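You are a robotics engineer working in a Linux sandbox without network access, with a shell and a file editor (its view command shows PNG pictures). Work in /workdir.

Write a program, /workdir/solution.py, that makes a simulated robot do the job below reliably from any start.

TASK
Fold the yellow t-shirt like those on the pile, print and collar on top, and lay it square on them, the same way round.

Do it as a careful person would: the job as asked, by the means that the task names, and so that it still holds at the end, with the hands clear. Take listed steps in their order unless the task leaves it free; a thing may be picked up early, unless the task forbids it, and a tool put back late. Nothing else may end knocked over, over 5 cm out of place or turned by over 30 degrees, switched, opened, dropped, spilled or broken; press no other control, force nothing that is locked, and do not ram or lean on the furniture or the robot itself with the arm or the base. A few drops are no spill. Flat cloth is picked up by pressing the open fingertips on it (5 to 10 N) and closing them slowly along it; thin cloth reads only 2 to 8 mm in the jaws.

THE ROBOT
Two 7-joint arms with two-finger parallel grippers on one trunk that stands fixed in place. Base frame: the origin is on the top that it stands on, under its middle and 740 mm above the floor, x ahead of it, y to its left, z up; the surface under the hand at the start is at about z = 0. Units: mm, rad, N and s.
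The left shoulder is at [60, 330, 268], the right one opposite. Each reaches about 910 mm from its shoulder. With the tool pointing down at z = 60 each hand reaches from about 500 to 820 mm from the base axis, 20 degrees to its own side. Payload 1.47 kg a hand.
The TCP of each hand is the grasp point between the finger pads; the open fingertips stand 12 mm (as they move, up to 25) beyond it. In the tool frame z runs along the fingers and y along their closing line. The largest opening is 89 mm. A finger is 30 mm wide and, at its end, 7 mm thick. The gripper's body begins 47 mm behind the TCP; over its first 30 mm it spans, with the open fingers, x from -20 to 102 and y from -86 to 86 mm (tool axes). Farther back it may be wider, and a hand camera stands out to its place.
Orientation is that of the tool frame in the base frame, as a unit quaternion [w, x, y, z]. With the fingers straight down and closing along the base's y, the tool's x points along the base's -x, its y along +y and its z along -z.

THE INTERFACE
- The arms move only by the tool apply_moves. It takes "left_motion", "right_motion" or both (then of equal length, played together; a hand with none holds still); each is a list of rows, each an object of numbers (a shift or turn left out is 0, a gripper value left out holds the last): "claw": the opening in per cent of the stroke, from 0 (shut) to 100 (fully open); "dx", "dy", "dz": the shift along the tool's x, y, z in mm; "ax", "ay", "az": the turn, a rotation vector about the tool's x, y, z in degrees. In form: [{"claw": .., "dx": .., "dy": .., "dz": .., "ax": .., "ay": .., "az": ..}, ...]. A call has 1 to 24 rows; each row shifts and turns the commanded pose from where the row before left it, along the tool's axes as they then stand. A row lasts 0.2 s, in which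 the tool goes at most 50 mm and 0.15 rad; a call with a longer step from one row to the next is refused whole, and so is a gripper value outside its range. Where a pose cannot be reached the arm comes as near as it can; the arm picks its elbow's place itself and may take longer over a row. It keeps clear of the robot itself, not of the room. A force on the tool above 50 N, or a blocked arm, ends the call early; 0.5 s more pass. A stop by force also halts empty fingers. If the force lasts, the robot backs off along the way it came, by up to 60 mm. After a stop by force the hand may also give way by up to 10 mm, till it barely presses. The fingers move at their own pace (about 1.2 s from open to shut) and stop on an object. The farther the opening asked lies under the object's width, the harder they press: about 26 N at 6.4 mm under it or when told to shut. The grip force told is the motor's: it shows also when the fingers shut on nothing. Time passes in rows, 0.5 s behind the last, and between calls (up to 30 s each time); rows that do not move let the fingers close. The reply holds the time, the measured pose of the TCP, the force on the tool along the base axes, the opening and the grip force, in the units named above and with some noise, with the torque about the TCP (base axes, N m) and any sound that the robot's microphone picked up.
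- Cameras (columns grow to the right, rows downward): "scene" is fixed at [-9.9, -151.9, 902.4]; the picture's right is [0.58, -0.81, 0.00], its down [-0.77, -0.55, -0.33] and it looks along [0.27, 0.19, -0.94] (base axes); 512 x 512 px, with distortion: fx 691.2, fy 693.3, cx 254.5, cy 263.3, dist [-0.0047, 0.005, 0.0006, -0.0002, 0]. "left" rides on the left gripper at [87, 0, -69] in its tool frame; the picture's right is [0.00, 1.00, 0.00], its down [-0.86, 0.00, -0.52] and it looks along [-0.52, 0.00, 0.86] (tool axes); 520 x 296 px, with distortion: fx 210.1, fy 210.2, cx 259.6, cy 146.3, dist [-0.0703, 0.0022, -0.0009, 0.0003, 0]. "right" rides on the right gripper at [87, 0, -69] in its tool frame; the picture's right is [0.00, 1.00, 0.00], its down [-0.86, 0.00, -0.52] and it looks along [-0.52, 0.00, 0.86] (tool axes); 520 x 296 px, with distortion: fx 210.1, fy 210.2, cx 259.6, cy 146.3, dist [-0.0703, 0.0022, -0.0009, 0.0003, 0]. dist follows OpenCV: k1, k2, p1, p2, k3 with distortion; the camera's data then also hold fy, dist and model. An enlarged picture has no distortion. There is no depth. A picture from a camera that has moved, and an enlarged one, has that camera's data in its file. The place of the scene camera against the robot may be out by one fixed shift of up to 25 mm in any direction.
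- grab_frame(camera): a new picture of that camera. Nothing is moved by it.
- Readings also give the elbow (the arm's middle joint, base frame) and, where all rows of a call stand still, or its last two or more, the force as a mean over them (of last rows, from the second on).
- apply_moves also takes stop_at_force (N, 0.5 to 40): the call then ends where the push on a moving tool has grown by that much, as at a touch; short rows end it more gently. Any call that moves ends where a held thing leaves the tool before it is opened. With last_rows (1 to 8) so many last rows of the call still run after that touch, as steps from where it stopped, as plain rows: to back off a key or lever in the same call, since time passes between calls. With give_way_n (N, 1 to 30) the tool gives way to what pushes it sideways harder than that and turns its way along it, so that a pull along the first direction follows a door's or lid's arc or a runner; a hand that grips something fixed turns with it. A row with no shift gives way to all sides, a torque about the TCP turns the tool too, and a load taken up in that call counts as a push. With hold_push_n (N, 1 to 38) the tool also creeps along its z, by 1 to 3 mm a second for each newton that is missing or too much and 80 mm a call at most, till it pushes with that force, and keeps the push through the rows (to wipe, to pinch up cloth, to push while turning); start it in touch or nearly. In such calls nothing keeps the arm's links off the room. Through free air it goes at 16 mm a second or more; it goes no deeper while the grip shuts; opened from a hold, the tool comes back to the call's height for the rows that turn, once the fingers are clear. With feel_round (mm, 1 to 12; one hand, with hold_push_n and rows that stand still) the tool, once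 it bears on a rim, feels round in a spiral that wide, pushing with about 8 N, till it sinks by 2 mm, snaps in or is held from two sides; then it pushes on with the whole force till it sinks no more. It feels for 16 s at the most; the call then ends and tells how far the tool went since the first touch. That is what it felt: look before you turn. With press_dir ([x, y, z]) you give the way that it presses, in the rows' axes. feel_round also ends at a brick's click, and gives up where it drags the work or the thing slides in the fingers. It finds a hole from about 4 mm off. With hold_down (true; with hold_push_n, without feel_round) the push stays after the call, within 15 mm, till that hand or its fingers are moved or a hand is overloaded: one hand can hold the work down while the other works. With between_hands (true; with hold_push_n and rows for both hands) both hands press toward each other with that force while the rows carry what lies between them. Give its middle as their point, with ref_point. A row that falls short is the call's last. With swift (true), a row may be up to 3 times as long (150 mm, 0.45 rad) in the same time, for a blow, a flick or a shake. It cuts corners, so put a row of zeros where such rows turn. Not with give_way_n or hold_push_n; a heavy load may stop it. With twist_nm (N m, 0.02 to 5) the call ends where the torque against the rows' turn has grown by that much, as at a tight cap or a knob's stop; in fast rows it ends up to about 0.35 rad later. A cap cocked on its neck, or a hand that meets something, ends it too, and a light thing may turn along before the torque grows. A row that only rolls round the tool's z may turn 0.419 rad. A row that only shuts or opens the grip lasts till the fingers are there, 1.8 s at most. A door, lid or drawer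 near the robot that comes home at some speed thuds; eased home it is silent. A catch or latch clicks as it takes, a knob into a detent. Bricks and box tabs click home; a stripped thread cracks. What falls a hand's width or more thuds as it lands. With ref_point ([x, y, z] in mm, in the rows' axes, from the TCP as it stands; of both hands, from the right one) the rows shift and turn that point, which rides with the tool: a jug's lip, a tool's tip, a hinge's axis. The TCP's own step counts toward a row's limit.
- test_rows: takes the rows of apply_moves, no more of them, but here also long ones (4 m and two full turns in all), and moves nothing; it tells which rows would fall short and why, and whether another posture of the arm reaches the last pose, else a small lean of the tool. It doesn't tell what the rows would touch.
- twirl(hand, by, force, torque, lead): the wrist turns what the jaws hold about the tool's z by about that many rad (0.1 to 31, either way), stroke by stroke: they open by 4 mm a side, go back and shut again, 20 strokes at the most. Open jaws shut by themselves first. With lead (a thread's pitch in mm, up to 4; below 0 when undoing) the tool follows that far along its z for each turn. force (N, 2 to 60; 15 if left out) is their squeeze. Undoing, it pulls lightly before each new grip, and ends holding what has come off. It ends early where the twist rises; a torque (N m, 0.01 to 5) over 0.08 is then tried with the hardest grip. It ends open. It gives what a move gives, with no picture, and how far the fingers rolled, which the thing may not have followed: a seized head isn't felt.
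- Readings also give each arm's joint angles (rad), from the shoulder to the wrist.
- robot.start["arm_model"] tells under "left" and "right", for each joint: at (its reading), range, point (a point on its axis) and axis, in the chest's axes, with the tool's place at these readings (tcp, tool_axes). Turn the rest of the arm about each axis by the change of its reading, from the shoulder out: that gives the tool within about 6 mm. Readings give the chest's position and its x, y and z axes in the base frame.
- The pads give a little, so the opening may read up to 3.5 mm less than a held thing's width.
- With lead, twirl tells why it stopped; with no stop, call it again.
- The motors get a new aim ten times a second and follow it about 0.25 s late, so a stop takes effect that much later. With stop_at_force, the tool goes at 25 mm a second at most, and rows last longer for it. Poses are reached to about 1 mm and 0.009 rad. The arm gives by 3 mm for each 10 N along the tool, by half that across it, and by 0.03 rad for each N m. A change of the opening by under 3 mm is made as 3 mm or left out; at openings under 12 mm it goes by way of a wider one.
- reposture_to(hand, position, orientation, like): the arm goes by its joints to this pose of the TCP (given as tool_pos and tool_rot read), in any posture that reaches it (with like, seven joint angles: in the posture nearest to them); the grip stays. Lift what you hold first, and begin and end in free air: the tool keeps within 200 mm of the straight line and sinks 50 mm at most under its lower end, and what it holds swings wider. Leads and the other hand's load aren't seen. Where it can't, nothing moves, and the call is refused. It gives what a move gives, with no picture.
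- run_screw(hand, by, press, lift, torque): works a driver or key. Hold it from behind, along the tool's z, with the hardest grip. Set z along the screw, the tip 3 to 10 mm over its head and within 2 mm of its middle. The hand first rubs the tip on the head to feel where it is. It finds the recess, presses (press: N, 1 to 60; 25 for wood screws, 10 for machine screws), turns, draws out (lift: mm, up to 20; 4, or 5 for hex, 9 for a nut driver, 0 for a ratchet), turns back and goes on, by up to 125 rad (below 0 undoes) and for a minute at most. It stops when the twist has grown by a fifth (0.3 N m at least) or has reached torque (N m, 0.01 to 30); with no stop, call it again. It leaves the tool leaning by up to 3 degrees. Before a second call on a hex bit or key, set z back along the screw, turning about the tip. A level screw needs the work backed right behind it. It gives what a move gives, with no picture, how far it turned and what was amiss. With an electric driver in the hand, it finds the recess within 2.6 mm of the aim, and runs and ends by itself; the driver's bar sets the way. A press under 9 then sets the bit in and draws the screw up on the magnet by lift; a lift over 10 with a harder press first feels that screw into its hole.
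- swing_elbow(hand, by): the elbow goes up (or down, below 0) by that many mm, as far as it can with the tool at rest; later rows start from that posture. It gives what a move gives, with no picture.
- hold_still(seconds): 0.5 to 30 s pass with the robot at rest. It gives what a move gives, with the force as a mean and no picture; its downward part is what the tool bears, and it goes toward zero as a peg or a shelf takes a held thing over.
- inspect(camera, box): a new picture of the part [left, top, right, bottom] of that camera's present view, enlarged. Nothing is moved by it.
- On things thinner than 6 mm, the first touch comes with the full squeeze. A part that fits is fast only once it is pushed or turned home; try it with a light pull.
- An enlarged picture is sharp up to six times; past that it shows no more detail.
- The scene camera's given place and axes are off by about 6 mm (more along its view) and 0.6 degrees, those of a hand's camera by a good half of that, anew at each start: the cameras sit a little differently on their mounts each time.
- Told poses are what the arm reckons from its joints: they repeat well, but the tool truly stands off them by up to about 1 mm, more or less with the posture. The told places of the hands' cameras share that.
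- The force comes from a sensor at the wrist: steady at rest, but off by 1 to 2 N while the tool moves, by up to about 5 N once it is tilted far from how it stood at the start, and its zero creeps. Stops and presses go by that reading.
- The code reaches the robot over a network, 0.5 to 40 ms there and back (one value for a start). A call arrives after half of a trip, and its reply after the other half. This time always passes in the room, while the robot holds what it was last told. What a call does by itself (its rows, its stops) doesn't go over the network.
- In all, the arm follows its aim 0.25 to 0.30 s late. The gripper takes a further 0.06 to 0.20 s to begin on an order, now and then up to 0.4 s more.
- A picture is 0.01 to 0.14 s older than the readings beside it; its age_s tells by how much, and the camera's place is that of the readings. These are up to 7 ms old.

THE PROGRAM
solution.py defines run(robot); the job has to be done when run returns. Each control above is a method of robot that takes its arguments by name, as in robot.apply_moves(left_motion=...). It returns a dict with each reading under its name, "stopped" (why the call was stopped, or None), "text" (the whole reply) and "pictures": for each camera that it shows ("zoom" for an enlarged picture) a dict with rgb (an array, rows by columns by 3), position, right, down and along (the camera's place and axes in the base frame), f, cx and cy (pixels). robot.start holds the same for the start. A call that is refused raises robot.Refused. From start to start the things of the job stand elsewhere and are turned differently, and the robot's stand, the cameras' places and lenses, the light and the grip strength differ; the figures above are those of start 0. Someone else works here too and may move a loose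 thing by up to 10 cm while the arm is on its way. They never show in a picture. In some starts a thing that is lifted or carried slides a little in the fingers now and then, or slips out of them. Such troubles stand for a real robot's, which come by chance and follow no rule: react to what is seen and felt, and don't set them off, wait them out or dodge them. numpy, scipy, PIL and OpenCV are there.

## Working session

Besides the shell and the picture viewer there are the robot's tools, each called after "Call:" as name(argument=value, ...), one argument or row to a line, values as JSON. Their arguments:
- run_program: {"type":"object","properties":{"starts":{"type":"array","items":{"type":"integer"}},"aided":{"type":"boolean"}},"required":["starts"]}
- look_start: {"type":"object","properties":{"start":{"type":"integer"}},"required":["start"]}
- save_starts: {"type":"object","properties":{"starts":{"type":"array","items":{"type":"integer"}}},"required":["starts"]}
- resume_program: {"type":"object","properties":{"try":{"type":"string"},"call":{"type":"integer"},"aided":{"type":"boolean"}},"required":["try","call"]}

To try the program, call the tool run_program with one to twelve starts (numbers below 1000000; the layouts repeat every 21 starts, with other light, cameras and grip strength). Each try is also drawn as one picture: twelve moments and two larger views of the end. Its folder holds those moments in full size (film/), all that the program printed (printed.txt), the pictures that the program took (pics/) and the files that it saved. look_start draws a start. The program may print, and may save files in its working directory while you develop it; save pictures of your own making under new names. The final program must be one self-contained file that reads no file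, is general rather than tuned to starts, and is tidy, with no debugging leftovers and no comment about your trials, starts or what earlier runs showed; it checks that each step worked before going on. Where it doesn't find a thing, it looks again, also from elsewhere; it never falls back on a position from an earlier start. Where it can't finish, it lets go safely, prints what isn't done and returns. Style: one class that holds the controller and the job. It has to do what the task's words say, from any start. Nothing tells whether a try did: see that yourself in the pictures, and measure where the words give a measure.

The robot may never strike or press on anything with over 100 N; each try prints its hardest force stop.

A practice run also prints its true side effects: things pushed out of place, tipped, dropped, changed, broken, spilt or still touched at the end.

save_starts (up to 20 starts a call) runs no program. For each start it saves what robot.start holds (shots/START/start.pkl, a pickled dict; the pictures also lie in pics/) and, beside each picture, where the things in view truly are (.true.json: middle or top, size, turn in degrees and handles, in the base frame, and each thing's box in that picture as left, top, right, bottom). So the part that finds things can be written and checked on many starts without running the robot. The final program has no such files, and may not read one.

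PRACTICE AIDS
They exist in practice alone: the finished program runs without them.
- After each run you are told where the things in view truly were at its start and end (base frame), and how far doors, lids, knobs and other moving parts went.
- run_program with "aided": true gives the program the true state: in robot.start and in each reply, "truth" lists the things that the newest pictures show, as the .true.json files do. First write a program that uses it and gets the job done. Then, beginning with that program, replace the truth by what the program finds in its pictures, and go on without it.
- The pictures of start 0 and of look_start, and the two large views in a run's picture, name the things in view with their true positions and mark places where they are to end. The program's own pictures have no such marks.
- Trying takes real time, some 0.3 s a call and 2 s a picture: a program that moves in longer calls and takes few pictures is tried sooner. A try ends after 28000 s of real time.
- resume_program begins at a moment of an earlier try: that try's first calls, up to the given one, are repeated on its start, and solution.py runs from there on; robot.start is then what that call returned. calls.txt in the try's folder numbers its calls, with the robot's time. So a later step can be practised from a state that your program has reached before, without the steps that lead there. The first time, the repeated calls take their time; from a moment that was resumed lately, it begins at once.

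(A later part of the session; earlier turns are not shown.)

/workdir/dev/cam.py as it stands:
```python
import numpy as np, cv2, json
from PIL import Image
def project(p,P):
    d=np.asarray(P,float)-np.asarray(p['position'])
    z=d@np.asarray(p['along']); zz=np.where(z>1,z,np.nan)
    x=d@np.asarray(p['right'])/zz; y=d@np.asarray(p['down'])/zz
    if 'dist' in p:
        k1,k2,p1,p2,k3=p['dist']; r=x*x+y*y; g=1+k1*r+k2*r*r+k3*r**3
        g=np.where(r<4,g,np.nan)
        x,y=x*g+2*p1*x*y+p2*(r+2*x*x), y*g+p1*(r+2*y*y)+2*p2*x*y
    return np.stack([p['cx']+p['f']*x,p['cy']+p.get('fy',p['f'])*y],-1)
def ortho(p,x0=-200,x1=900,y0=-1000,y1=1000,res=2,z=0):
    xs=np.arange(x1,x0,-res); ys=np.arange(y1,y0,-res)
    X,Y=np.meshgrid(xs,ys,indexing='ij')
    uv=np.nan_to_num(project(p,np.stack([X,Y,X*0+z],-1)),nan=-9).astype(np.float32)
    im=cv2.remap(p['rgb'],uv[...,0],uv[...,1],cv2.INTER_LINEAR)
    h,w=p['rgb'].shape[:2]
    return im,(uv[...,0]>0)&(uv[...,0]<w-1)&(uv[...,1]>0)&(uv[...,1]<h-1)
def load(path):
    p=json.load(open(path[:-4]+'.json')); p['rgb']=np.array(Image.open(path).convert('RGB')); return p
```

```bash
cd /workdir && sed -n 1,330p src/6_job.py
```

```text
    # ------------------------------------------------------------ room on the table

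    def pile_side(self, pile=None):
        return 1 if (pile or self.pile).centre[1] > 0 else -1

    def room(self, pile):
        """How far the free part of the table reaches toward the pile's side."""
        return np.min(self.pile_side(pile) * pile_corners(pile)[:, 1]) - 50

    def middle_line(self):
        return min(360.0, self.far - 185)

    def room_needed(self):
        return np.interp(self.middle_line(), [275, 350], [170, 135])

    @staticmethod
    def room_wished(pile):
        """If the pile's collar points away, the farther hand takes the farther corner, which should then lie nearer."""
        return SHIRT_LENGTH / 2 + 48 * (abs(pile.collar) < 60)

    def work_centre(self, pile=None):
        """The middle of the place where the shirt is folded."""
        pile = pile or self.pile
        end = min(self.room(pile), self.room_wished(pile))
        return np.array([self.middle_line(), self.pile_side(pile) * (end - SHIRT_LENGTH / 2)])

    def wide_centre(self, reach):
        """The y about which the shirt may reach that far to either side."""
        return self.pile_side() * min(self.room(self.pile) - reach, 0)

    # ------------------------------------------------------------------- spreading

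    def trails(self):
        """The two courses on which one hand draws the hanging shirt out across the table."""
        side = self.pile_side()
        inner = min(self.room(self.pile) - 20, 320)
        outer = max(inner - 640, -430, side * self.ends[side < 0] + 130)
        line = np.array([[min(390.0, self.far - 130), side * y] for y in np.linspace(inner, outer, 4)])
        return [list(zip(places, (540, 360, 180, 25))) for places in (line, line[::-1])]

    def trail(self, cloth, tip):
        """Lifts the shirt by one corner and draws it out, so that its lowest corner trails."""
        place, jaws = self.nip(cloth, tip)
        choices = []
        for hand in sorted(HANDS, key=lambda hand: length(SHOULDER[hand][:2] - place)):
            for course in sorted(self.trails(), key=lambda course: -SIDE[hand] * course[0][0][1]):
                course = [(place, 130), ((place + course[0][0]) / 2, 400), *course]
                points = [{hand: Way(above(*point), bias=0.4)} for point in course]
                choices.append([self.approach({hand: (place, jaws)}), points, self.leaving(points[-1])])
        grasp, draw, retreat = self.best_plan(choices, self.pile)
        self.pinch(grasp, 50)
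        self.glide(draw)
        end = self.aim[next(iter(draw))][:2]
        self.release(retreat)
        self.spot = end + 230 * direction(next(iter(draw.values()))[-3, :2] - end)
        return end

    def stretch(self, most):
        """Draws the hands apart until the cloth between them is taut. Returns how far each went."""
        before = {hand: self.aim[hand].copy() for hand in HANDS}
        outward = direction((before["left"] - before["right"]) * [1, 1, 0, 0, 0, 0])
        self.glide({hand: [before[hand] + SIDE[hand] * most * outward] for hand in HANDS}, 10, stop_at_force=2.5)
        return length((self.aim["left"] - self.aim["right"])[:2]) / 2 - length((before["left"] - before["right"])[:2]) / 2

    def spread(self, cloth, tips, way, face_up):
        """Lifts the shirt by two corners, pulls it taut and lays it down going away (way 1) or coming back (-1).

        Returns where the hands let go, and whether the print is then due to be up.
        """
        nips = [self.nip(cloth, tip) for tip in tips]
        centre, span = (nips[0][0] + nips[1][0]) / 2, length(nips[0][0] - nips[1][0])
        outer = min(self.far - (35 if way > 0 else 65), 520.0)
        inner = max(outer - (270 if way > 0 else 295), 245.0 if way > 0 else 200.0)
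        start, end = (inner, outer)[::way]
        y, wide = self.wide_centre(245), max(span, 480.0)

        def flips(line):
            return way * across(unit(line)) @ (cloth.points.mean(0) - centre) < 0

        choices = []
        for spots in (dict(zip(HANDS, nips)), dict(zip(HANDS, nips[::-1]))):
            line = 90 + wrap(heading(spots["left"][0] - spots["right"][0]) - 90)
            jaws = [spots[hand][1] - line for hand in HANDS]
            lift, *lay = [self.pair(np.array([x, y]), z, 90, width, jaws, 0.02, bias=0.4) for x, z, width in (
                (350, 380, span - 10), (350, 380, wide), (start, 350, wide), (start, 300, wide),
                (0.4 * start + 0.6 * end, 140, wide), (end, 22, wide))]
            if abs(line - 90) < 112:
                choices.append((face_up != flips(line), [
                    self.approach(spots), [self.pair(centre, 120, line, span - 10, jaws), lift],
                    lay, self.leaving(lay[-1], (10 * way, 0))]))
        choices.sort(key=lambda choice: choice[0])
        grasp, lift, lay, retreat = self.best_plan([stages for _, stages in choices], self.pile)
        self.pinch(grasp)
        self.glide(lift)
        self.stretch(max(490 - span, 30) / 2)
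        slack = (wide - (self.aim["left"][1] - self.aim["right"][1])) / 2 + 3
        shifts = {hand: (0, -SIDE[hand] * slack) for hand in HANDS}
        self.glide(self.shifted(lay, shifts), 38)
        held = [self.aim[hand][:2] for hand in HANDS]
        self.release(self.shifted(retreat, shifts))
        self.spot = np.array([(start + end) / 2, y])
        return held, face_up != flips(heading(grasp["left"][-1] - grasp["right"][-1]))

    def laying(self, cloth, hem, face_up):
        """The ways to lift the shirt by its hem and lay it print down across the table."""
        lie = self.hem_lie(hem)
        asides = np.array([-1, 1]) * (length(hem[1] - hem[0]) / 2 - 24 - self.deeper())
        alongs = np.clip(-self.top_edge(Lie(lie.origin, -lie.axis), cloth, -asides), -15, 25) + 8 + self.deeper()
        places = [placed(lie, *pick) for pick in zip(alongs, asides)]
        centre, span = np.mean(places, axis=0), length(places[1] - places[0]) - 2
        goal = Lie(self.work_centre(), np.array([0.0, self.pile_side()]))
        choices = []
        for order in (1, -1):
            line = 90 + wrap(heading(order * across(lie.axis)) - 90)
            last = 90 + wrap(heading(order * across(goal.axis)) + 180 * face_up - 90, 359)
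            if abs(line - 90) > 115 or abs(line - last) > 130:
                continue
            spots = {hand: (place, line + 90) for hand, place in zip(HANDS, places[::-order])}
            crest = np.clip(centre + 170 * lie.axis, [330, -200], [420, 200])
            lift = [self.pair(centre + 45 * lie.axis, 120, line, span, firm=0.3),
                    self.pair((centre + 45 * lie.axis + crest) / 2, 330, line, span, firm=0.3)]
            turn = self.wheel((crest, placed(goal, SHIRT_LENGTH / 2 + 30, 0)), 455, (line, last), span)
            lay = [self.pair(placed(goal, SHIRT_LENGTH / 2 - back, 0), z, last, span, firm=0.3)
                   for back, z in ((-30, 425), (-10, 390), (175, 225), (305, 90), (370, 35))]
            lay.append(self.pair(placed(goal, 18 - SHIRT_LENGTH / 2, 0), 19, last, span, firm=0.5,
                                 lean=0.3 * goal.axis, bias=3.0))
            choices.append([self.approach(spots), lift + turn[:1], turn[1:], lay, self.leaving(lay[-1], -40 * goal.axis, 0)])
        return choices

    def lay_out(self, cloth, hem, face_up):
        """Lays the shirt out by its hem. Returns False if the arms cannot turn it as needed."""
        try:
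            grasp, lift, turn, lay, retreat = self.best_plan(self.laying(cloth, hem, face_up), self.pile)
        except Mishap:
            return False
        self.pinch(grasp, 40, self.hem_lie(hem).axis)
        self.glide(lift, 40)
        self.glide(turn, 30)
        self.settle(1.5)
        self.glide(lay, 34)
        self.release(retreat, 35)
        self.spot = self.work_centre()
        return True

    @staticmethod
    def next_tips(cloth, held):
        """The corner that trailed when the shirt was last laid down, and the held end that is farther from it."""
        normal = across(held[0] - held[1])
        free = cloth.outline[(cloth.outline @ normal * np.sign((cloth.points.mean(0) - held[0]) @ normal)).argmax()]
        end = max(held, key=lambda place: length(place - free))
        distances = length(cloth.outline - end)
        near = cloth.outline[distances < distances.min() + 70]
        return [free, near[(near @ direction(end - cloth.points.mean(0))).argmax()]]

    def sleeve_tips(self, cloth, hem):
        """The tips of both sleeves, of a shirt whose hem lies free."""
        points = local(self.hem_lie(hem), cloth.outline)
        return [cloth.outline[(points @ [0.4, 0.92 * side]).argmax()] for side in (-1, 1)]

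    def faces_up(self, cloth, hem, guess):
        """Whether the shirt's front is up, as far as that shows; the shoulders may be flopped over the print."""
        shown = len(cloth.printed) * CELL ** 2
        if not hem:
            return shown > 1500
        lie = self.hem_lie(hem)
        top = self.top_edge(lie, cloth, [0])[0]
        if shown > 40:
            return local(lie, cloth.printed)[:, 0].min() < top - 50
        return guess and top < 0.85 * SHIRT_LENGTH

    def by_hem(self, cloth, hem, face_up, moves):
        """Lays the shirt out by its free hem, or else smooths it by the sleeves. Returns the move and face_up."""
        whole = local(self.hem_lie(hem), cloth.points)[:, 0].max() > 0.96 * SHIRT_LENGTH
        taut = length(hem[0] - hem[1]) > 0.86 * SHIRT_WIDTH
        repeated = moves[-1 - whole:] == ["lay"] * (1 + whole)
        if taut and not repeated and self.lay_out(cloth, hem, face_up):
            return "lay", False
        if moves.count("sleeves") > 1:
            return None, face_up
        return "sleeves", self.spread(cloth, self.sleeve_tips(cloth, hem), -1, face_up)[1]

    def flatten(self):
        """Works on the shirt until it lies spread and print down. Returns the cloth and its lie.

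        Trailing brings two far corners out. Spread by these, then by the next two, the shirt shows its hem.
        """
        moves, held, face_up = [], [], False
        for _ in range(SPREAD_MOVES):
            cloth = self.make_room()
            trailed = set(moves) <= {"trail"}
            hem = None if moves and trailed else self.find_hem(cloth)
            face_up = self.faces_up(cloth, hem, face_up)
            lie = hem and self.spread_lie(cloth, hem)
            if lie and not face_up and self.lies_ready(lie):
                return cloth, lie
            ends, move = self.far_ends(cloth), None
            try:
                if hem:
                    move, face_up = self.by_hem(cloth, hem, face_up, moves)
                elif moves[-1:] == ["ends"]:
                    move, face_up = "corners", self.spread(cloth, self.next_tips(cloth, held), -1, face_up)[1]
                elif trailed and length(ends[0] - ends[1]) > 475 - 35 * len(moves):
                    move, (held, face_up) = "ends", self.spread(cloth, ends, 1, face_up)
                if move is None:
                    origin = held[0] if moves and trailed else cloth.points.mean(0)
                    held = [self.trail(cloth, cloth.outline[length(cloth.outline - origin).argmax()])]
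                    move, moves = "trail", moves if trailed else []
                moves.append(move)
            except Mishap as mishap:
                self.note(mishap)
                if not isinstance(mishap, Miss) or self.misses > 3:
                    self.recover()
                    moves = ["mishap"]
        raise Mishap("the shirt would not lie flat")

    def lies_ready(self, lie):
        middle = placed(lie, SHIRT_LENGTH / 2, 0)
        return lie.axis[1] * self.pile_side() > 0.96 and (abs(middle - self.work_centre()) < [35, 60]).all()

    def note(self, *words):
        pass

    # --------------------------------------------------------------------- folding

    def crease_seen(self, hand, lie, side, along):
        """How far off the middle the crease lies beside a hand that holds a flap, or None."""
        yellow, _, table = self.colours([self.picture(hand)], 8.0)
        edge = self.cells[ndimage.binary_opening(yellow) & ndimage.binary_dilation(table, iterations=3)]
        points = local(lie, edge) * [1, side]
        points = points[(abs(points[:, 0] - along) < 35) & (points[:, 1] > 55) & (points[:, 1] < 150)]
        return np.median(points[:, 1]) + 2 if len(points) > 15 else None

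    def turning(self, starts, ways, inward, top=22.0, tilt=0.0):
        """The stages that pinch a flap at starts {hand: place} and turn it over by ways {hand: distance}."""
        jaws = heading(inward)
        arc = [{hand: Way(above(start + share * ways[hand] * inward, rise * ways[hand] + z), jaws, 0.5,
                          -lean * inward, 3.0) for hand, start in starts.items()}
               for share, rise, z, lean in ((0.15, 0.26, 5, 0.1), (0.5, 0.42, 12, 0.2), (0.87, 0.2, top - 4, 0.3),
                                            (1, 0, top, 0.3))]
        spots = {hand: (start, jaws) for hand, start in starts.items()}
        return [self.approach(spots, 0.0, tilt * inward), arc, self.leaving(arc[-1], 45 * inward, 0)]

    def flap(self, cloth, lie, side):
        """Where a hand is to pinch each part of one side that is not yet turned over, and its crease."""
        points = local(lie, cloth.outline[cloth.outline[:, 0] < self.far - 4]) * [1, side]
        corner = [0, (self.edges(lie, cloth, 30, 60) * side).max()]
        sleeve = points[points[:, 0] > 220]
        sleeve = sleeve[(sleeve @ [0.4, 0.92]).argmax()]
        return {hand: (self.nip(cloth, placed(lie, along, side * aside), 34)[0], self.pile.width / 2 + wider)
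                for hand, (along, aside), wider in zip(HANDS[::-self.pile_side()], (corner, sleeve), (-4, 1))
                if aside > self.pile.width / 2 + 40}

    def fold_side(self, flap, lie, side):
        """Turns one side over onto the back, and draws it on until its crease lies right."""
        inward = -side * across(lie.axis)
        starts = {hand: place - 6 * inward for hand, (place, _) in flap.items()}
        picks = {hand: local(lie, start + 17 * inward) * [1, side] for hand, start in starts.items()}
        ways = {hand: max(2 * (picks[hand][1] - crease) - SIDE_BEND - 20, 35) + 17 for hand, (_, crease) in flap.items()}
        grasp, turn, retreat = self.best_plan([self.turning(starts, ways, inward)], self.pile)
        self.pinch(grasp, 40, inward)
        self.glide(turn, 25)
        shifts = {}
        for hand, (_, crease) in flap.items():
            seen = self.crease_seen(hand, lie, side, np.clip(picks[hand][0] + 20, 50, 350))
            shifts[hand] = inward * (20 if seen is None else np.clip(2 * (seen - crease), -10, 60))
            self.note("crease", hand, picks[hand], seen, crease)
        self.glide(self.shifted({hand: path[-1:] for hand, path in turn.items()}, shifts), 15)
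        self.release(self.shifted(retreat, shifts), 35)

    def tuck(self, lie, along, side, tip):
        """Takes the tip of a sleeve that sticks out over the strip's edge, and lays it farther in."""
        jaws, choices = heading(lie.axis), []
        for hand in sorted(HANDS, key=lambda hand: length(SHOULDER[hand][:2] - placed(lie, along, 0))):
            arc = [{hand: Way(above(placed(lie, along, side * (tip - way)), z), jaws, 0.5)}
                   for way, z in ((12, 40), (50, 55), (85, 36))]
            spot = placed(lie, along, side * (tip - 5))
            choices.append([self.approach({hand: (spot, jaws)}, 11.0), arc, self.leaving(arc[-1], rise=25)])
        grasp, arc, retreat = self.best_plan(choices, self.pile)
        self.hover(grasp, 60)
        self.glide(grasp, 30)
        self.set_claws(grasp, 0)
        self.holding = set(grasp)
        with suppress(Mishap):
            self.glide(arc, 20)
        self.release(retreat, 35)

    def strip_lie(self, cloth, lie):
        """The middle line of the strip, and its edges row by row."""
        for _ in range(2):
            sides = np.array([self.edges(lie, cloth, row - 5, row + 5) for row in ROWS])
            first, second = (np.median(half.mean(1)) for half in np.array_split(sides, 2))
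            start, end = (placed(lie, half.mean(), aside) for half, aside in zip(np.array_split(ROWS, 2), (first, second)))
            lie = Lie(start, direction(end - start))
            lie = Lie(placed(lie, np.percentile(local(lie, cloth.points)[:, 0], 1) - 4, 0), lie.axis)
        return lie, np.array([self.edges(lie, cloth, row - 5, row + 5) for row in ROWS]) * [-1, 1]

    def fold_sides(self, cloth, lie):
        """Folds the spread shirt into a strip as wide as the pile. Returns the cloth and its lie."""
        first = 1 if across(lie.axis)[0] > 0 else -1
        for side in (first, -first):
            for _ in range(3):
                flap = self.flap(cloth, lie, side)
                if not flap:
                    break
                with suppress(Miss):
                    self.fold_side(flap, lie, side)
                cloth = self.see_shirt()
        return self.tidy(cloth, lie)

    def tidy(self, cloth, lie):
        """Turns in what sticks out of the strip, and checks its shape."""
        for attempt in range(3):
            lie, halves = self.strip_lie(cloth, lie)
            self.note("strip", *halves[::3].T.round())
            beyond = np.minimum(halves - ndimage.grey_opening(halves, (9, 1)), halves - self.pile.width / 2)
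            row, column = np.unravel_index(beyond.argmax(), halves.shape)
            if beyond.max() < 8 or ROWS[row] < SHIRT_LENGTH / 2 or attempt == 2:
                break
            self.tuck(lie, ROWS[row], 2 * column - 1, halves[row, column])
            cloth = self.see_shirt()
        widths = np.percentile(halves.sum(1), [25, 90]) - self.pile.width
        total = local(lie, cloth.points)[:, 0].max()
        self.note("strip widths", widths, "length", total, "neck", self.neck(cloth, lie))
        if widths[0] < -24 or widths[1] > 24 or abs(total - SHIRT_LENGTH) > 25 or abs(self.neck(cloth, lie)) > 20:
            raise Mishap("the sides did not fold evenly")
        return cloth, lie

    def neck(self, cloth, lie):
        """How far aside the middle between the collar's two corners lies."""
        points = local(lie, cloth.points)
```

```bash
cd /workdir && sed -n 330,650p src/6_job.py; cat dev/devjob.py
```

```text
        points = local(lie, cloth.points)
        corners = []
        for side in (-1, 1):
            heights = points @ [1, 0.15 * side] - 100 * (side * points[:, 1] < 10)
            corners.append(points[heights > heights.max() - 4, 1].mean())
        return np.mean(corners)

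    def halve(self, cloth, lie):
        """Turns the shoulders over onto the hem."""
        neck = self.neck(cloth, lie)
        low, high = self.edges(lie, cloth, SHIRT_LENGTH - 70, SHIRT_LENGTH - 45)
        asides = neck + np.array([-1, 1]) * np.clip(min(high - neck, neck - low) - 14, 62, 74)
        alongs = self.top_edge(lie, cloth, asides) - 12 - self.deeper()
        starts = [placed(lie, *pick) for pick in zip(alongs, asides)]
        ways = 2 * alongs - alongs.mean() - 24
        self.note("halve", alongs, asides)
        choices = [self.turning(dict(zip(HANDS, starts[::order])), dict(zip(HANDS, ways[::order])),
                                -lie.axis, 24, 0.2) for order in (1, -1)]
        grasp, turn, retreat = self.best_plan(choices, self.pile)
        self.pinch(grasp, 46, -lie.axis, 5.0)
        self.glide(turn, 28)
        self.release(retreat, 35)
        self.spot = placed(lie, SHIRT_LENGTH / 4, 0)

    def packet_in(self, cloth, lie):
        """The halved shirt, with its middle line from the fold toward the collar; checks its shape."""
        for _ in range(2):
            start, end = np.percentile(local(lie, cloth.points)[:, 0], [0.5, 99.9])
            if abs(end - start - self.pile.length) > 40:
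                raise Mishap("the halved shirt has the wrong length")
            lie = Lie(placed(lie, start, 0), lie.axis)
            rows = np.arange(20, end - start - 40, 10)
            sides = np.array([self.edges(lie, cloth, row - 5, row + 5) for row in rows])
            slope, middle = np.polyfit(rows - rows.mean(), sides.mean(1), 1)
            asides = middle + np.arange(-65, 66, 10)
            tilt, fold = np.polyfit(asides - middle, -self.top_edge(Lie(lie.origin, -lie.axis), cloth, -asides), 1)
            axis = unit(heading(lie.axis) + np.degrees(slope - tilt) / 2)
            lie = Lie(placed(lie, rows.mean(), middle) - (rows.mean() - fold) * axis, axis)
        size = np.array([end - start, np.percentile(np.diff(sides), 80)]) - [self.pile.length, self.pile.width]
        mark = local(lie, cloth.printed).mean(0) if len(cloth.printed) * CELL ** 2 > 3000 else None
        self.note("packet", size, "crooked", np.degrees(slope + tilt), "print", mark, "neck", self.neck(cloth, lie))
        if mark is None or abs(mark[1]) > 20 or not ((size > [-16, -16]) & (size < [28, 26])).all():
            raise Mishap("the halved shirt is not neat")
        total = local(lie, cloth.points)[:, 0].max()
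        low, high = self.edges(lie, cloth, total - 65, total - 40)
        asides = (low + high) / 2 + np.array([-1, 1]) * min((high - low) / 2 - 21, 67)
        along = self.top_edge(lie, cloth, np.r_[asides, asides + [-10, 10]]).max() - 19
        self.note("picks", along, asides, total)
        return Packet(lie, np.array([[along, aside] for aside in asides]), total, mark[0])

    def stacking(self, packet, pile):
        """The stages that lift the packet by its open end and lay it on a pile."""
        lie, picks, total, _ = packet
        last = 90 + wrap(pile.collar, 180)
        order = 1 if abs(wrap(last - pile.collar - 90)) < 90 else -1
        line = 90 + wrap(heading(order * across(lie.axis)) - 90)
        line = line if abs(line - last) < 180 else line - 360 * np.sign(line - last)
        spots = {hand: (placed(lie, *pick), line + 90) for hand, pick in zip(HANDS, picks[::-order])}
        along, aside = np.mean(picks, axis=0)
        centre, span = placed(lie, along, aside), np.ptp(picks[:, 1]) + 2
        target = Lie(placed(pile_lie(pile), -total / 2, aside), unit(pile.collar))
        hang = along - 27
        lift = [self.pair(centre - 40 * lie.axis, 90, line, span, firm=0.2)]
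        lift += self.wheel((centre - 90 * lie.axis, placed(target, -15, 0)), pile.top + hang + 60, (line, last), span)
        lay = [self.pair(placed(target, share * hang, 0), pile.top + rise * hang + 26, last, span,
                         firm=max(0.2, share / 2), lean=-lean * target.axis, bias=2)
               for share, rise, lean in ((-0.08, 0.88, 0), (0.3, 0.68, 0.1), (0.7, 0.36, 0.3), (1, 0, 0.5))]
        return [self.approach(spots, 0.0, -0.38 * lie.axis), lift[:1], lift[1:], lay, self.leaving(lay[-1], 60 * target.axis, 0)]

    def stack(self, packet):
        """Takes the packet through all its layers beside the collar, and lays it on the pile."""
        grasp, peel, lift, lay, retreat = self.best_plan([self.stacking(packet, self.pile)], self.pile)
        self.pinch(grasp, 64, -packet.lie.axis, 10.0)
        self.glide(peel, 25)
        self.stacked = True
        self.glide(lift, 30)
        self.settle(1.0)
        self.glide(lay, 20)
        self.release(retreat, 45)

    def lies_square(self, packet):
        """Whether the packet covers the pile, with its print in the middle and nothing sticking out; it then joins the pile."""
        pile, lie = self.pile, pile_lie(self.pile)
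        view = self.look(above(pile.centre, pile.top), 0, 470.0)[1]
        mark = self.print_centre(view, pile.top + 28, pile.centre)
        if mark is None:
            return False
        mask = self.blobs(self.solid(*self.colours(view, pile.top + 20)[:2]), 0)[0]
        points = local(lie, self.cells[mask])
        beyond = np.array([-points.min(0), points.max(0)]) - [pile.length / 2, pile.width / 2]
        along, aside = local(lie, mark)
        short = pile.length / 2 - np.array([packet.mark - along, packet.length - packet.mark + along])
        self.note("square", beyond.ravel(), "short", short, "print off", local(lie, mark) - pile.mark)
        seen = self.fit_pile(view, pile.top + 28, mark)
        if seen is None or (beyond > [[22, 18], [26, 18]]).any() or (short > [18, 15]).any() or abs(aside) > 16:
            return False
        self.pile = laden(pile)._replace(mark=local(lie, mark), skew=wrap(seen.collar - pile.collar))
        return True

    def take_away(self, places, z, courses):
        """Pinches the shirt at the first of some places that gives a hold, and sets it down elsewhere."""
        for place in places:
            hands = sorted(HANDS, key=lambda hand: length(SHOULDER[hand][:2] - (place + courses[0][0][0]) / 2))
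            choices = [[self.approach({hand: (place, jaws)}, z)] for hand in hands for jaws in (90, 0)]
            with suppress(Mishap):
                self.pinch(self.best_plan(choices, None)[0], 50)
                self.set_down(courses)
                break
        self.recover()
        self.stacked = False

    # ------------------------------------------------------------ sliding the pile

    @staticmethod
    def slid(pile, cells):
        """The pile when it is moved by whole steps along its length and its width."""
        steps = PUSH_STEP * np.asarray(cells)
        return pile._replace(centre=pile.centre + steps @ [unit(pile.collar), unit(pile.collar + 90)])

    def pushes(self, pile, cloth=None):
        """The ways to push squarely on a side of the pile, each with the steps from here at which it works."""
        cells = np.array(list(product(range(-26, 27), repeat=2)))
        x, y = self.slid(pile, cells).centre.T
        moved = self.slid(pile, cells[:, None])
        gaps = (pile_distance(moved, COLUMNS[:, :2]) - COLUMNS[:, 2]).min(-1)
        free = (gaps >= min(gaps[len(cells) // 2] - 1, 10)) & (x > 170) & (x <= max(self.far - 115, pile.centre[0]))
        free &= (y > self.ends[0] + 150) & (y < self.ends[1] - 150)
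        if cloth:
            gaps = pile_distance(moved, cloth.outline[::4]).min(-1)
            free &= gaps >= min(gaps[len(cells) // 2] - 1, 25)
        cells, ways = cells[free], []
        for kind in sorted(set(product(HANDS, range(4), STANCES)) - self.barred):
            hand, face, (back, lean, aside, cost) = kind
            step, yaw = unit(90 * face).round().astype(int), pile.collar + 90 * face
            touch = placed(Lie(pile.centre, unit(yaw)), -(pile.length, pile.width)[face % 2] / 2 - 9, aside)
            pose = np.array([*touch, 15 * np.sin(np.radians(lean)) - 9, yaw + 180 * back, lean * (2 * back - 1), 0])
            strain = 0.0
            for start, rise in ((cells - step, 120), (cells - step, 0), (cells, 0)):
                poses = pose + rise * UP + np.pad(self.slid(pile, start).centre - pile.centre, ((0, 0), (0, 4)))
                moved = None if back else self.slid(pile, cells[:, None])
                strain = np.maximum(strain, self.lone_strain(hand, self.outward(hand, poses), moved))
            ways.append(Push(hand, pose, step, cost, set(map(tuple, cells[strain < FAIR].tolist())), kind))
        return ways

    @staticmethod
    def outward(hand, poses):
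        """The same poses, with their yaws counted from the way in which the arm reaches out."""
        reach = heading(poses[..., :2] - SHOULDER[hand][:2])
        return poses + np.multiply.outer(reach + wrap(poses[..., 3] - reach) - poses[..., 3], YAW)

    @staticmethod
    def routes(pushes, starts, sense):
        """The places that pushes lead to (sense 1) or come from (-1), each with its cost and the first push."""
        found, queue = {}, sorted((cost, cell, ()) for cell, cost in starts.items())
        while queue:
            cost, cell, first = heappop(queue)
            if cell in found:
                continue
            found[cell] = cost, first
            for index, push in enumerate(pushes):
                (along, aside), count, there = (sense * push.step).tolist(), 0, cell
                while there in push.works:
                    if there not in found:
                        heappush(queue, (cost + 1 + push.cost + count / 25, there, first or (index, count)))
                    there, count = (there[0] + along, there[1] + aside), count + 1
        return found

    def shove(self, push, count):
        """Pushes the pile by its lowest shirt with both open fingers, and sees where it went."""
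        forward = np.r_[(self.slid(self.pile, push.step).centre - self.pile.centre) / PUSH_STEP, 0, 0, 0, 0]
        hand, touch = push.hand, self.outward(push.hand, push.pose)
        self.home = self.pile.centre if self.home is None else self.home
        try:
            self.hover({hand: [touch - 25 * forward + 120 * UP]}, 100)
            self.glide({hand: [touch - 22 * forward]}, 30)
        except Mishap:
            self.barred.add(push.kind)
            self.glide({hand: [self.aim[hand] + max(110 - self.aim[hand][2], 0) * UP]})
            return
        with suppress(Mishap):
            self.glide({hand: [touch + count * PUSH_STEP * forward]}, 18, stop_at_force=25)
        end = self.aim[hand]
        for _ in range(2):
            with suppress(Mishap):
                self.glide({hand: [end - 18 * forward, end - 25 * forward + 130 * UP]}, 30)
                break
        self.pile = self.pile._replace(centre=self.pile.centre + (end - touch)[:2])
        self.check_pile()

    def homing(self, cell):
        """The cost of leaving the pile at a place."""
        home = self.pile.centre if self.home is None else self.home
        return (length(self.slid(self.pile, cell).centre - home) / 20) ** 2

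    def hardship(self, pile, packet):
        """How strained both arms are in bringing a packet onto a pile; without one, the packet still to be folded."""
        if packet is None:
            picks = np.array([[pile.length - 15, aside] for aside in (-67, 67)])
            packet = Packet(Lie(self.work_centre(pile), np.array([0, -self.pile_side(pile)])), picks, pile.length + 10)
        stages = self.stacking(packet, pile)
        whole = self.plan(stages, pile)
        if whole.strain > BEARABLE:
            return np.inf
        grasp = self.plan(stages[:2], pile)
        return max(whole.strain * (whole.strain > grasp.strain + 0.05), (whole.cost - grasp.cost) / 90)

    def slide_pile(self, cloth, packet=None, worst=EASY):
        """Makes one push toward a place for the pile that is beside the work and within reach of both hands.

        Returns False if there is no such place from which it can also be pushed back.
        """
        pushes = self.pushes(self.pile, cloth)
        there = self.routes(pushes, {(0, 0): 0.0}, 1)
        homes = {cell: self.homing(cell) for cell in product(range(-26, 27), repeat=2) if self.homing(cell) < 3}
        back = self.routes(self.pushes(laden(self.pile)), homes, -1)
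        options, tried = [], {}
        for cell in there.keys() & back.keys() - {(0, 0)}:
            moved = self.slid(self.pile, cell)
            off = length(moved.centre - [min(360.0, self.far - 135), 350 * self.pile_side(moved)])
            if self.room(moved) >= self.room_needed() + 10 and off < 200:
                cramped = max(self.room_wished(moved) - self.room(moved), 0)
                options.append((there[cell][0] + back[cell][0] + off / 100 + cramped / 80, cell))
        for _, cell in sorted(options):
            if all(length(np.subtract(cell, other)) > 1.5 for other in tried):
                tried[cell] = self.hardship(self.slid(self.pile, cell), packet)
                if tried[cell] < EASY:
                    break
        if min(tried.values(), default=np.inf) >= worst:
            return False
        index, count = there[min(tried, key=tried.get)][1]
        self.shove(pushes[index], count)
        return True

    def make_room(self):
        """Slides the pile off the work place if it stands there. Returns the cloth as it then lies."""
        for _ in range(7):
            cloth = self.see_shirt()
            if self.room(self.pile) >= self.room_needed() - 10:
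                return cloth
            if not self.slide_pile(cloth):
                aside = np.sign(self.pile.centre[1] - self.spot[1])
                goal = np.array([self.middle_line(), self.pile.centre[1] + 330 * aside])
                self.take_away([self.spot], 0.0, [[(goal, 520), (goal, 70)]])
        raise Mishap("there is no room to fold")

    def bring_pile(self, cloth, packet):
        """Sees where the pile is, and slides it nearer if both hands cannot reach it."""
        self.check_pile()
        for _ in range(5):
            hardship = self.hardship(self.pile, packet)
            if hardship < FAIR or not self.slide_pile(cloth, packet, hardship - 0.15):
                return

    def return_pile(self):
        """Slides the pile back to where it stood."""
        for _ in range(6):
            if self.home is None or self.homing((0, 0)) < 1:
                return
            pushes = self.pushes(self.pile)
            there = self.routes(pushes, {(0, 0): 0.0}, 1)
            first = there[min(there, key=lambda cell: there[cell][0] + self.homing(cell))][1]
            if not first:
                break
            self.shove(pushes[first[0]], first[1])
        if length(self.home - self.pile.centre) > 42:
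            raise Mishap("the pile is not back in its place")

    # --------------------------------------------------------------------- the job

    def fold(self):
        """Folds the shirt from however it lies. Returns the cloth and the packet."""
        _, lie = self.fold_sides(*self.flatten())
        for _ in range(4):
            with suppress(Miss):
                self.halve(self.see_closely(placed(lie, SHIRT_LENGTH - 40, 0)), lie)
                break
        cloth = self.see_closely(placed(lie, SHIRT_LENGTH / 5, 0))
        return cloth, self.packet_in(cloth, Lie(lie.origin, -lie.axis))

    def fold_and_stack(self):
        """One go at the whole job. Raises Mishap unless the shirt ends square on the pile."""
        if self.stacked:
            places = [placed(pile_lie(self.pile), along, 0) for along in (40, -50, 0)]
            self.take_away(places, self.pile.top + 12, self.trails())
        cloth, packet = self.fold()
        self.bring_pile(cloth, packet)
        for _ in range(3):
            with suppress(Miss):
                self.stack(packet)
                break
            packet = self.packet_in(self.see_closely(placed(packet.lie, 0.6 * packet.length, 0)), packet.lie)
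        if not (self.stacked and self.lies_square(packet)):
            raise Mishap("the shirt does not lie square on the pile")

    def run(self):
        undone = []
        for _ in range(ROUNDS):
            try:
                if self.pile is None:
                    self.find_pile()
                self.fold_and_stack()
                undone = []
                break
            except Mishap as mishap:
                undone = [mishap]
                self.note("MISHAP", mishap)
                with suppress(Mishap):
                    self.recover()
        for step in (self.return_pile, self.rest):
            try:
                step()
            except Mishap as mishap:
                undone.append(mishap)
        print("Not done: " + "; ".join(map(str, undone)) if undone else "The shirt lies folded on the pile.")


def run(robot):
    ShirtFolder(robot).run()
import sys,time,pickle,glob,os,traceback
sys.path.insert(0,'/workdir/dev')
from job import *
np.set_printoptions(precision=1,suppress=True,linewidth=200)
class Proxy:
    def __init__(s,robot,n=0): s._r=robot; s.n=n; s.Refused=robot.Refused; s.start=robot.start; s.truth=robot.start.get('truth'); s.t=0
    def __getattr__(s,name):
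        f=getattr(s._r,name)
        def g(**k):
            s.n+=1; r=f(**k)
            if r.get('truth') and r.get('pictures'): s.truth=r['truth']
            s.t=r.get('t',s.t)
            return r
        return g
STATE=('far','ends','pile','home','spot','aim','holding','extra','stacked','mounts','misses','barred')
class Dev(ShirtFolder):
    def __init__(s,robot,resume=None):
        s.t0=time.time(); s.extra={}
        super().__init__(Proxy(robot,resume[1] if resume else 0))
        if resume:
            f=glob.glob('/workdir/runs/%s*/state_%03d.pkl'%resume)[0]
            for k,v in pickle.load(open(f,'rb')).items(): setattr(s,k,v)
    def save(s):
        pickle.dump({k:getattr(s,k) for k in STATE if hasattr(s,k)},open('state_%03d.pkl'%s.robot.n,'wb'))
    def note(s,*w):
        if getattr(s,'plans',0): w=w+('plans',*s.plans[-4:]); s.plans=[]
        with open('log.txt','a') as f: print(f'[{time.time()-s.t0:.0f}s t={s.robot.t:.0f} c{s.robot.n}]',*w,file=f)
    def command(s,name,**k):
        super().command(name,**k)
        q=s.now
        extra=[l for l in q['text'].split('\n') if not l.startswith(('left_','right_','chest','t:')) and 'joints allow' not in l and 'as much as was asked' not in l]
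        with open('moves.txt','a') as f:
            print(f'[{time.time()-s.t0:.0f}s t={s.robot.t:.0f} c{s.robot.n}]',name,{a:(len(b) if 'motion' in a else b) for a,b in k.items() if a not in('position','orientation','like')},*[f"{h[0]}:{np.round(s.measured(h)).astype(int).tolist()} F{q[h+'_wrist_force']} T{q[h+'_wrist_torque']} o{q[h+'_opening']} q3={q[h+'_joint angles'][2]:.1f} e{np.round(q[h+'_elbow']).astype(int).tolist()}" for h in HANDS],q['stopped'] or '',extra or '',file=f)
    def shirt_truth(s):
        return next((t for t in s.robot.truth or [] if t['name']=='yellow t-shirt'),None)
    def snap(s,hand,*a):
        p=super().snap(hand,*a); t=s.shirt_truth()
        n=len(glob.glob('pics/*.png'))
        pickle.dump(dict(picture=p[-1],view=p,truth=s.robot.truth,far=s.far,ends=s.ends,pile=s.pile),open('snap_%03d.pkl'%s.robot.n,'wb'))
        if t: s.note('  true',np.round(t['own_corners'])[:,:3].astype(int).tolist(),'neck',t['neck'],t['lies_open'])
        return p
    def peek(s,tag,cams=('left','right')):
        for c in cams: s.robot.grab_frame(camera=c)
        t=s.shirt_truth()
        if t: s.note('  peek',tag,np.round(t['own_corners'])[:,:3].astype(int).tolist(),'neck',t['neck'])
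    def release(s,*a,**k):
        look=s.stacked and len(s.holding)==2
        if look: s.peek('before release')
        super().release(*a,**k)
        if look: s.peek('after release')
    def plan(s,*a):
        p=super().plan(*a); s.plans=getattr(s,'plans',[])+[f'{p.cost:.0f}/{p.strain:.2f}']; return p
def traced(name,save=False):
    def f(s,*a,**k):
        if save: s.save()
        s.note('>',name,*[np.round(x) if isinstance(x,np.ndarray) else x for x in a if not isinstance(x,(Cloth,dict,Push,Packet))],*[x[:3] for x in a if isinstance(x,Push)])
        r=getattr(ShirtFolder,name)(s,*a,**k)
        if name in('find_pile','check_pile'): s.note('  pile',s.pile,round(s.far),np.round(s.ends))
        if name=='see_shirt': s.note('  area',len(r.points)*4,'print',len(r.printed)*4)
        if name=='stretch': s.note('  span',length((s.aim['left']-s.aim['right'])[:2]).round(),s.now['stopped'])
        if name=='pinch': s.note('  grip',[s.now[h+'_opening'] for h in a[0]])
        return r
    setattr(Dev,name,f)
for n in 'find_pile check_pile see_shirt return_pile'.split(): traced(n,True)
for n in 'halve tuck trail spread stretch lay_out fold_side stack shove bring_pile pinch take_away set_down'.split(): traced(n)
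```

```bash
cd /workdir && ls runs | tail -30 && cat runs/049_start58*/log.txt | cut -c1-260 | head -60 && cat dev/ends.py
```

```text
042_start9
043_start4
044_start4
045_start4
046_start21
046_start22
046_start23
046_start26
046_start27
046_start29
046_start30
046_start33
046_start34
046_start36
046_start37
046_start41
047_start42
047_start43
047_start44
047_start46
047_start47
047_start48
047_start50
047_start55
047_start57
047_start58
047_start61
047_start62
048_start58
049_start58
[1s t=267 c139] > see_shirt
[13s t=275 c144]   true [[384, -218, 14], [313, -209, 7], [353, 135, 6], [382, 122, 21]] neck [352.0, 197.0, 2.0] 0.52
[13s t=275 c144]   area 76044 print 0
[13s t=275 c144] strip [87. 90. 90. 90. 91. 89. 89. 90. 88. 86. 87. 87.] [97. 91. 90. 90. 89. 89. 91. 90. 88. 86. 85. 87.]
[13s t=275 c144] strip widths [-7.7 -1.6] length 434.84209282759537 neck -0.9636363046927379
[18s t=277 c147]   true [[384, -218, 14], [313, -209, 7], [353, 135, 6], [382, 122, 21]] neck [352.0, 197.0, 2.0] 0.52
[18s t=277 c147] > halve Lie(origin=array([ 353.2, -229.4]), axis=array([-0.,  1.]))
[18s t=277 c147] halve [408.6 408.2] [-70.9  71. ]
[19s t=277 c147] > pinch 46 [ 0. -1.] 5.0 plans 23/0.19 13/0.08
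[67s t=293 c153]   grip [4.1, 4.1]
[181s t=308 c161]   true [[387, -221, 9], [317, -216, 5], [342, -146, 5], [424, -94, 10]] neck [355.0, -221.0, 16.0] 0.26
[182s t=308 c161] packet [-8.9  3. ] crooked -1.866313267799434 print [54.4 -1.1] neck -18.479246299762508
[182s t=308 c161] picks 185.02275091302798 [-69.9  64.1] 211.99670281183936
[182s t=308 c161] > bring_pile
[182s t=308 c161] > check_pile
[190s t=312 c164]   true [[387, -221, 9], [317, -216, 5], [342, -146, 5], [424, -94, 10]] neck [355.0, -221.0, 16.0] 0.26
[191s t=312 c164]   pile Pile(centre=array([272. , 451.3]), collar=np.float64(169.15969848632812), length=np.float64(216.22698033934284), width=np.float64(181.720795689223), top=np.float64(60.19226556816335), mark=array([-40.9,   3.1]), skew=0.0) 568 [-702.  7
[192s t=312 c164] > stack plans 42/0.38 9/0.11
[193s t=312 c164] > pinch 64 [-0.  1.] 10.0 plans 42/0.38
[242s t=326 c169]   grip [7.5, 6.7]
[535s t=344 c178]   peek before release [[197, 425, 100], [232, 505, 89], [264, 462, 67], [286, 383, 72]] neck [216.0, 467.0, 112.0]
[599s t=348 c182]   peek after release [[171, 430, 64], [208, 509, 68], [263, 461, 67], [284, 383, 73]] neck [185.0, 478.0, 66.0]
[609s t=355 c187]   true [[171, 430, 64], [208, 509, 68], [263, 461, 67], [284, 383, 73]] neck [185.0, 478.0, 66.0] 0.26
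[610s t=355 c187] square [ 6.8 -1.3  3.3  9.9] short [11.4 -7.1] print off [-1.4  0.7]
[610s t=355 c187] True
[610s t=355 c187] > take_away [array([232.7, 458.8]), array([321.1, 441.9]), array([272. , 451.3])] 72.19226556816335 [[(array([390. , 271.7]), 540), (array([390. ,  58.4]), 360), (array([ 390., -155.]), 180), (array([ 390. , -368.3]), 25)], [(array([ 390. , -
[610s t=355 c187] > pinch 50 plans 1/0.01
[731s t=370 c191]   grip [3.2]
[731s t=370 c191] > set_down [[(array([390. , 271.7]), 540), (array([390. ,  58.4]), 360), (array([ 390., -155.]), 180), (array([ 390. , -368.3]), 25)], [(array([ 390. , -368.3]), 540), (array([ 390., -155.]), 360), (array([390. ,  58.4]), 180), (array([390. ,
[928s t=389 c198] > see_shirt plans 1/0.00
[934s t=393 c202]   true [[336, -7, 4], [258, -26, 9], [371, -200, 1], [467, -167, 17]] neck [435.0, -298.0, 1.0] 0.45
[934s t=393 c202]   area 65044 print 896
[934s t=393 c202] > check_pile
[941s t=397 c205]   true [[336, -7, 4], [258, -26, 9], [371, -200, 1], [467, -167, 17]] neck [435.0, -298.0, 1.0] 0.45
[942s t=397 c205]   pile Pile(centre=array([272.1, 449.9]), collar=np.float64(170.5376739501953), length=np.float64(216.22698033934284), width=np.float64(181.720795689223), top=np.float64(60.19226556816335), mark=array([-40.9,   3.1]), skew=0.0) 568 [-702.  79
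"ends.py RUN... : packet before stacking and the top view after it"
import sys,glob,pickle,re; sys.path.insert(0,'/workdir/dev')
from cam import *
ims=[]
for r in sys.argv[1:]:
  for d in sorted(glob.glob('/workdir/runs/%s'%r)):
    log=open(d+'/log.txt').read()
    for pat in (r'c(\d+)\] packet',r'c(\d+)\] square'):
      m=re.findall(pat,log)
      if not m: ims.append(np.zeros((400,400,3),np.uint8)); continue
      fs=[f for f in sorted(glob.glob(d+'/snap_*.pkl')) if int(f[-7:-4])<=int(m[-1])]
      top=pickle.load(open(fs[-1],'rb')); p=top['pile']; sh=[t for t in top['truth'] or [] if 'own_corners' in t]
      if 'square' in pat: x,y=p.centre; z=p.top+22
      else: x,y=(top['view'][0]['position'][:2]); z=10
      res=.8; box=[int(x)-160,int(x)+160,int(y)-160,int(y)+160]
      im=ortho(top['picture'],*box,res,z)[0].copy()[:400,:400]
      px=lambda q:(int((box[3]-q[1])/res),int((box[1]-q[0])/res))
      a=np.radians(p.collar); u=np.array([np.cos(a),np.sin(a)]); v=np.array([-u[1],u[0]])
      cv2.polylines(im,[np.array([px(p.centre+i*u*p.length/2+k*v*p.width/2) for i,k in((1,1),(1,-1),(-1,-1),(-1,1))])],True,(255,255,255),1)
      for t in sh:
            for n,q in zip('HHSSN',t['own_corners']+[t['neck']]): cv2.putText(im,n,(px(q)[0]-4,px(q)[1]+4),0,.4,(255,0,0),1)
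      cv2.putText(im,d.split('/')[-1],(4,14),0,.45,(255,255,255),1); ims.append(im)
while len(ims)%4: ims.append(ims[0]*0)
Image.fromarray(np.vstack([np.hstack(ims[i:i+4]) for i in range(0,len(ims),4)])).save('/workdir/tmp/a.png')
```

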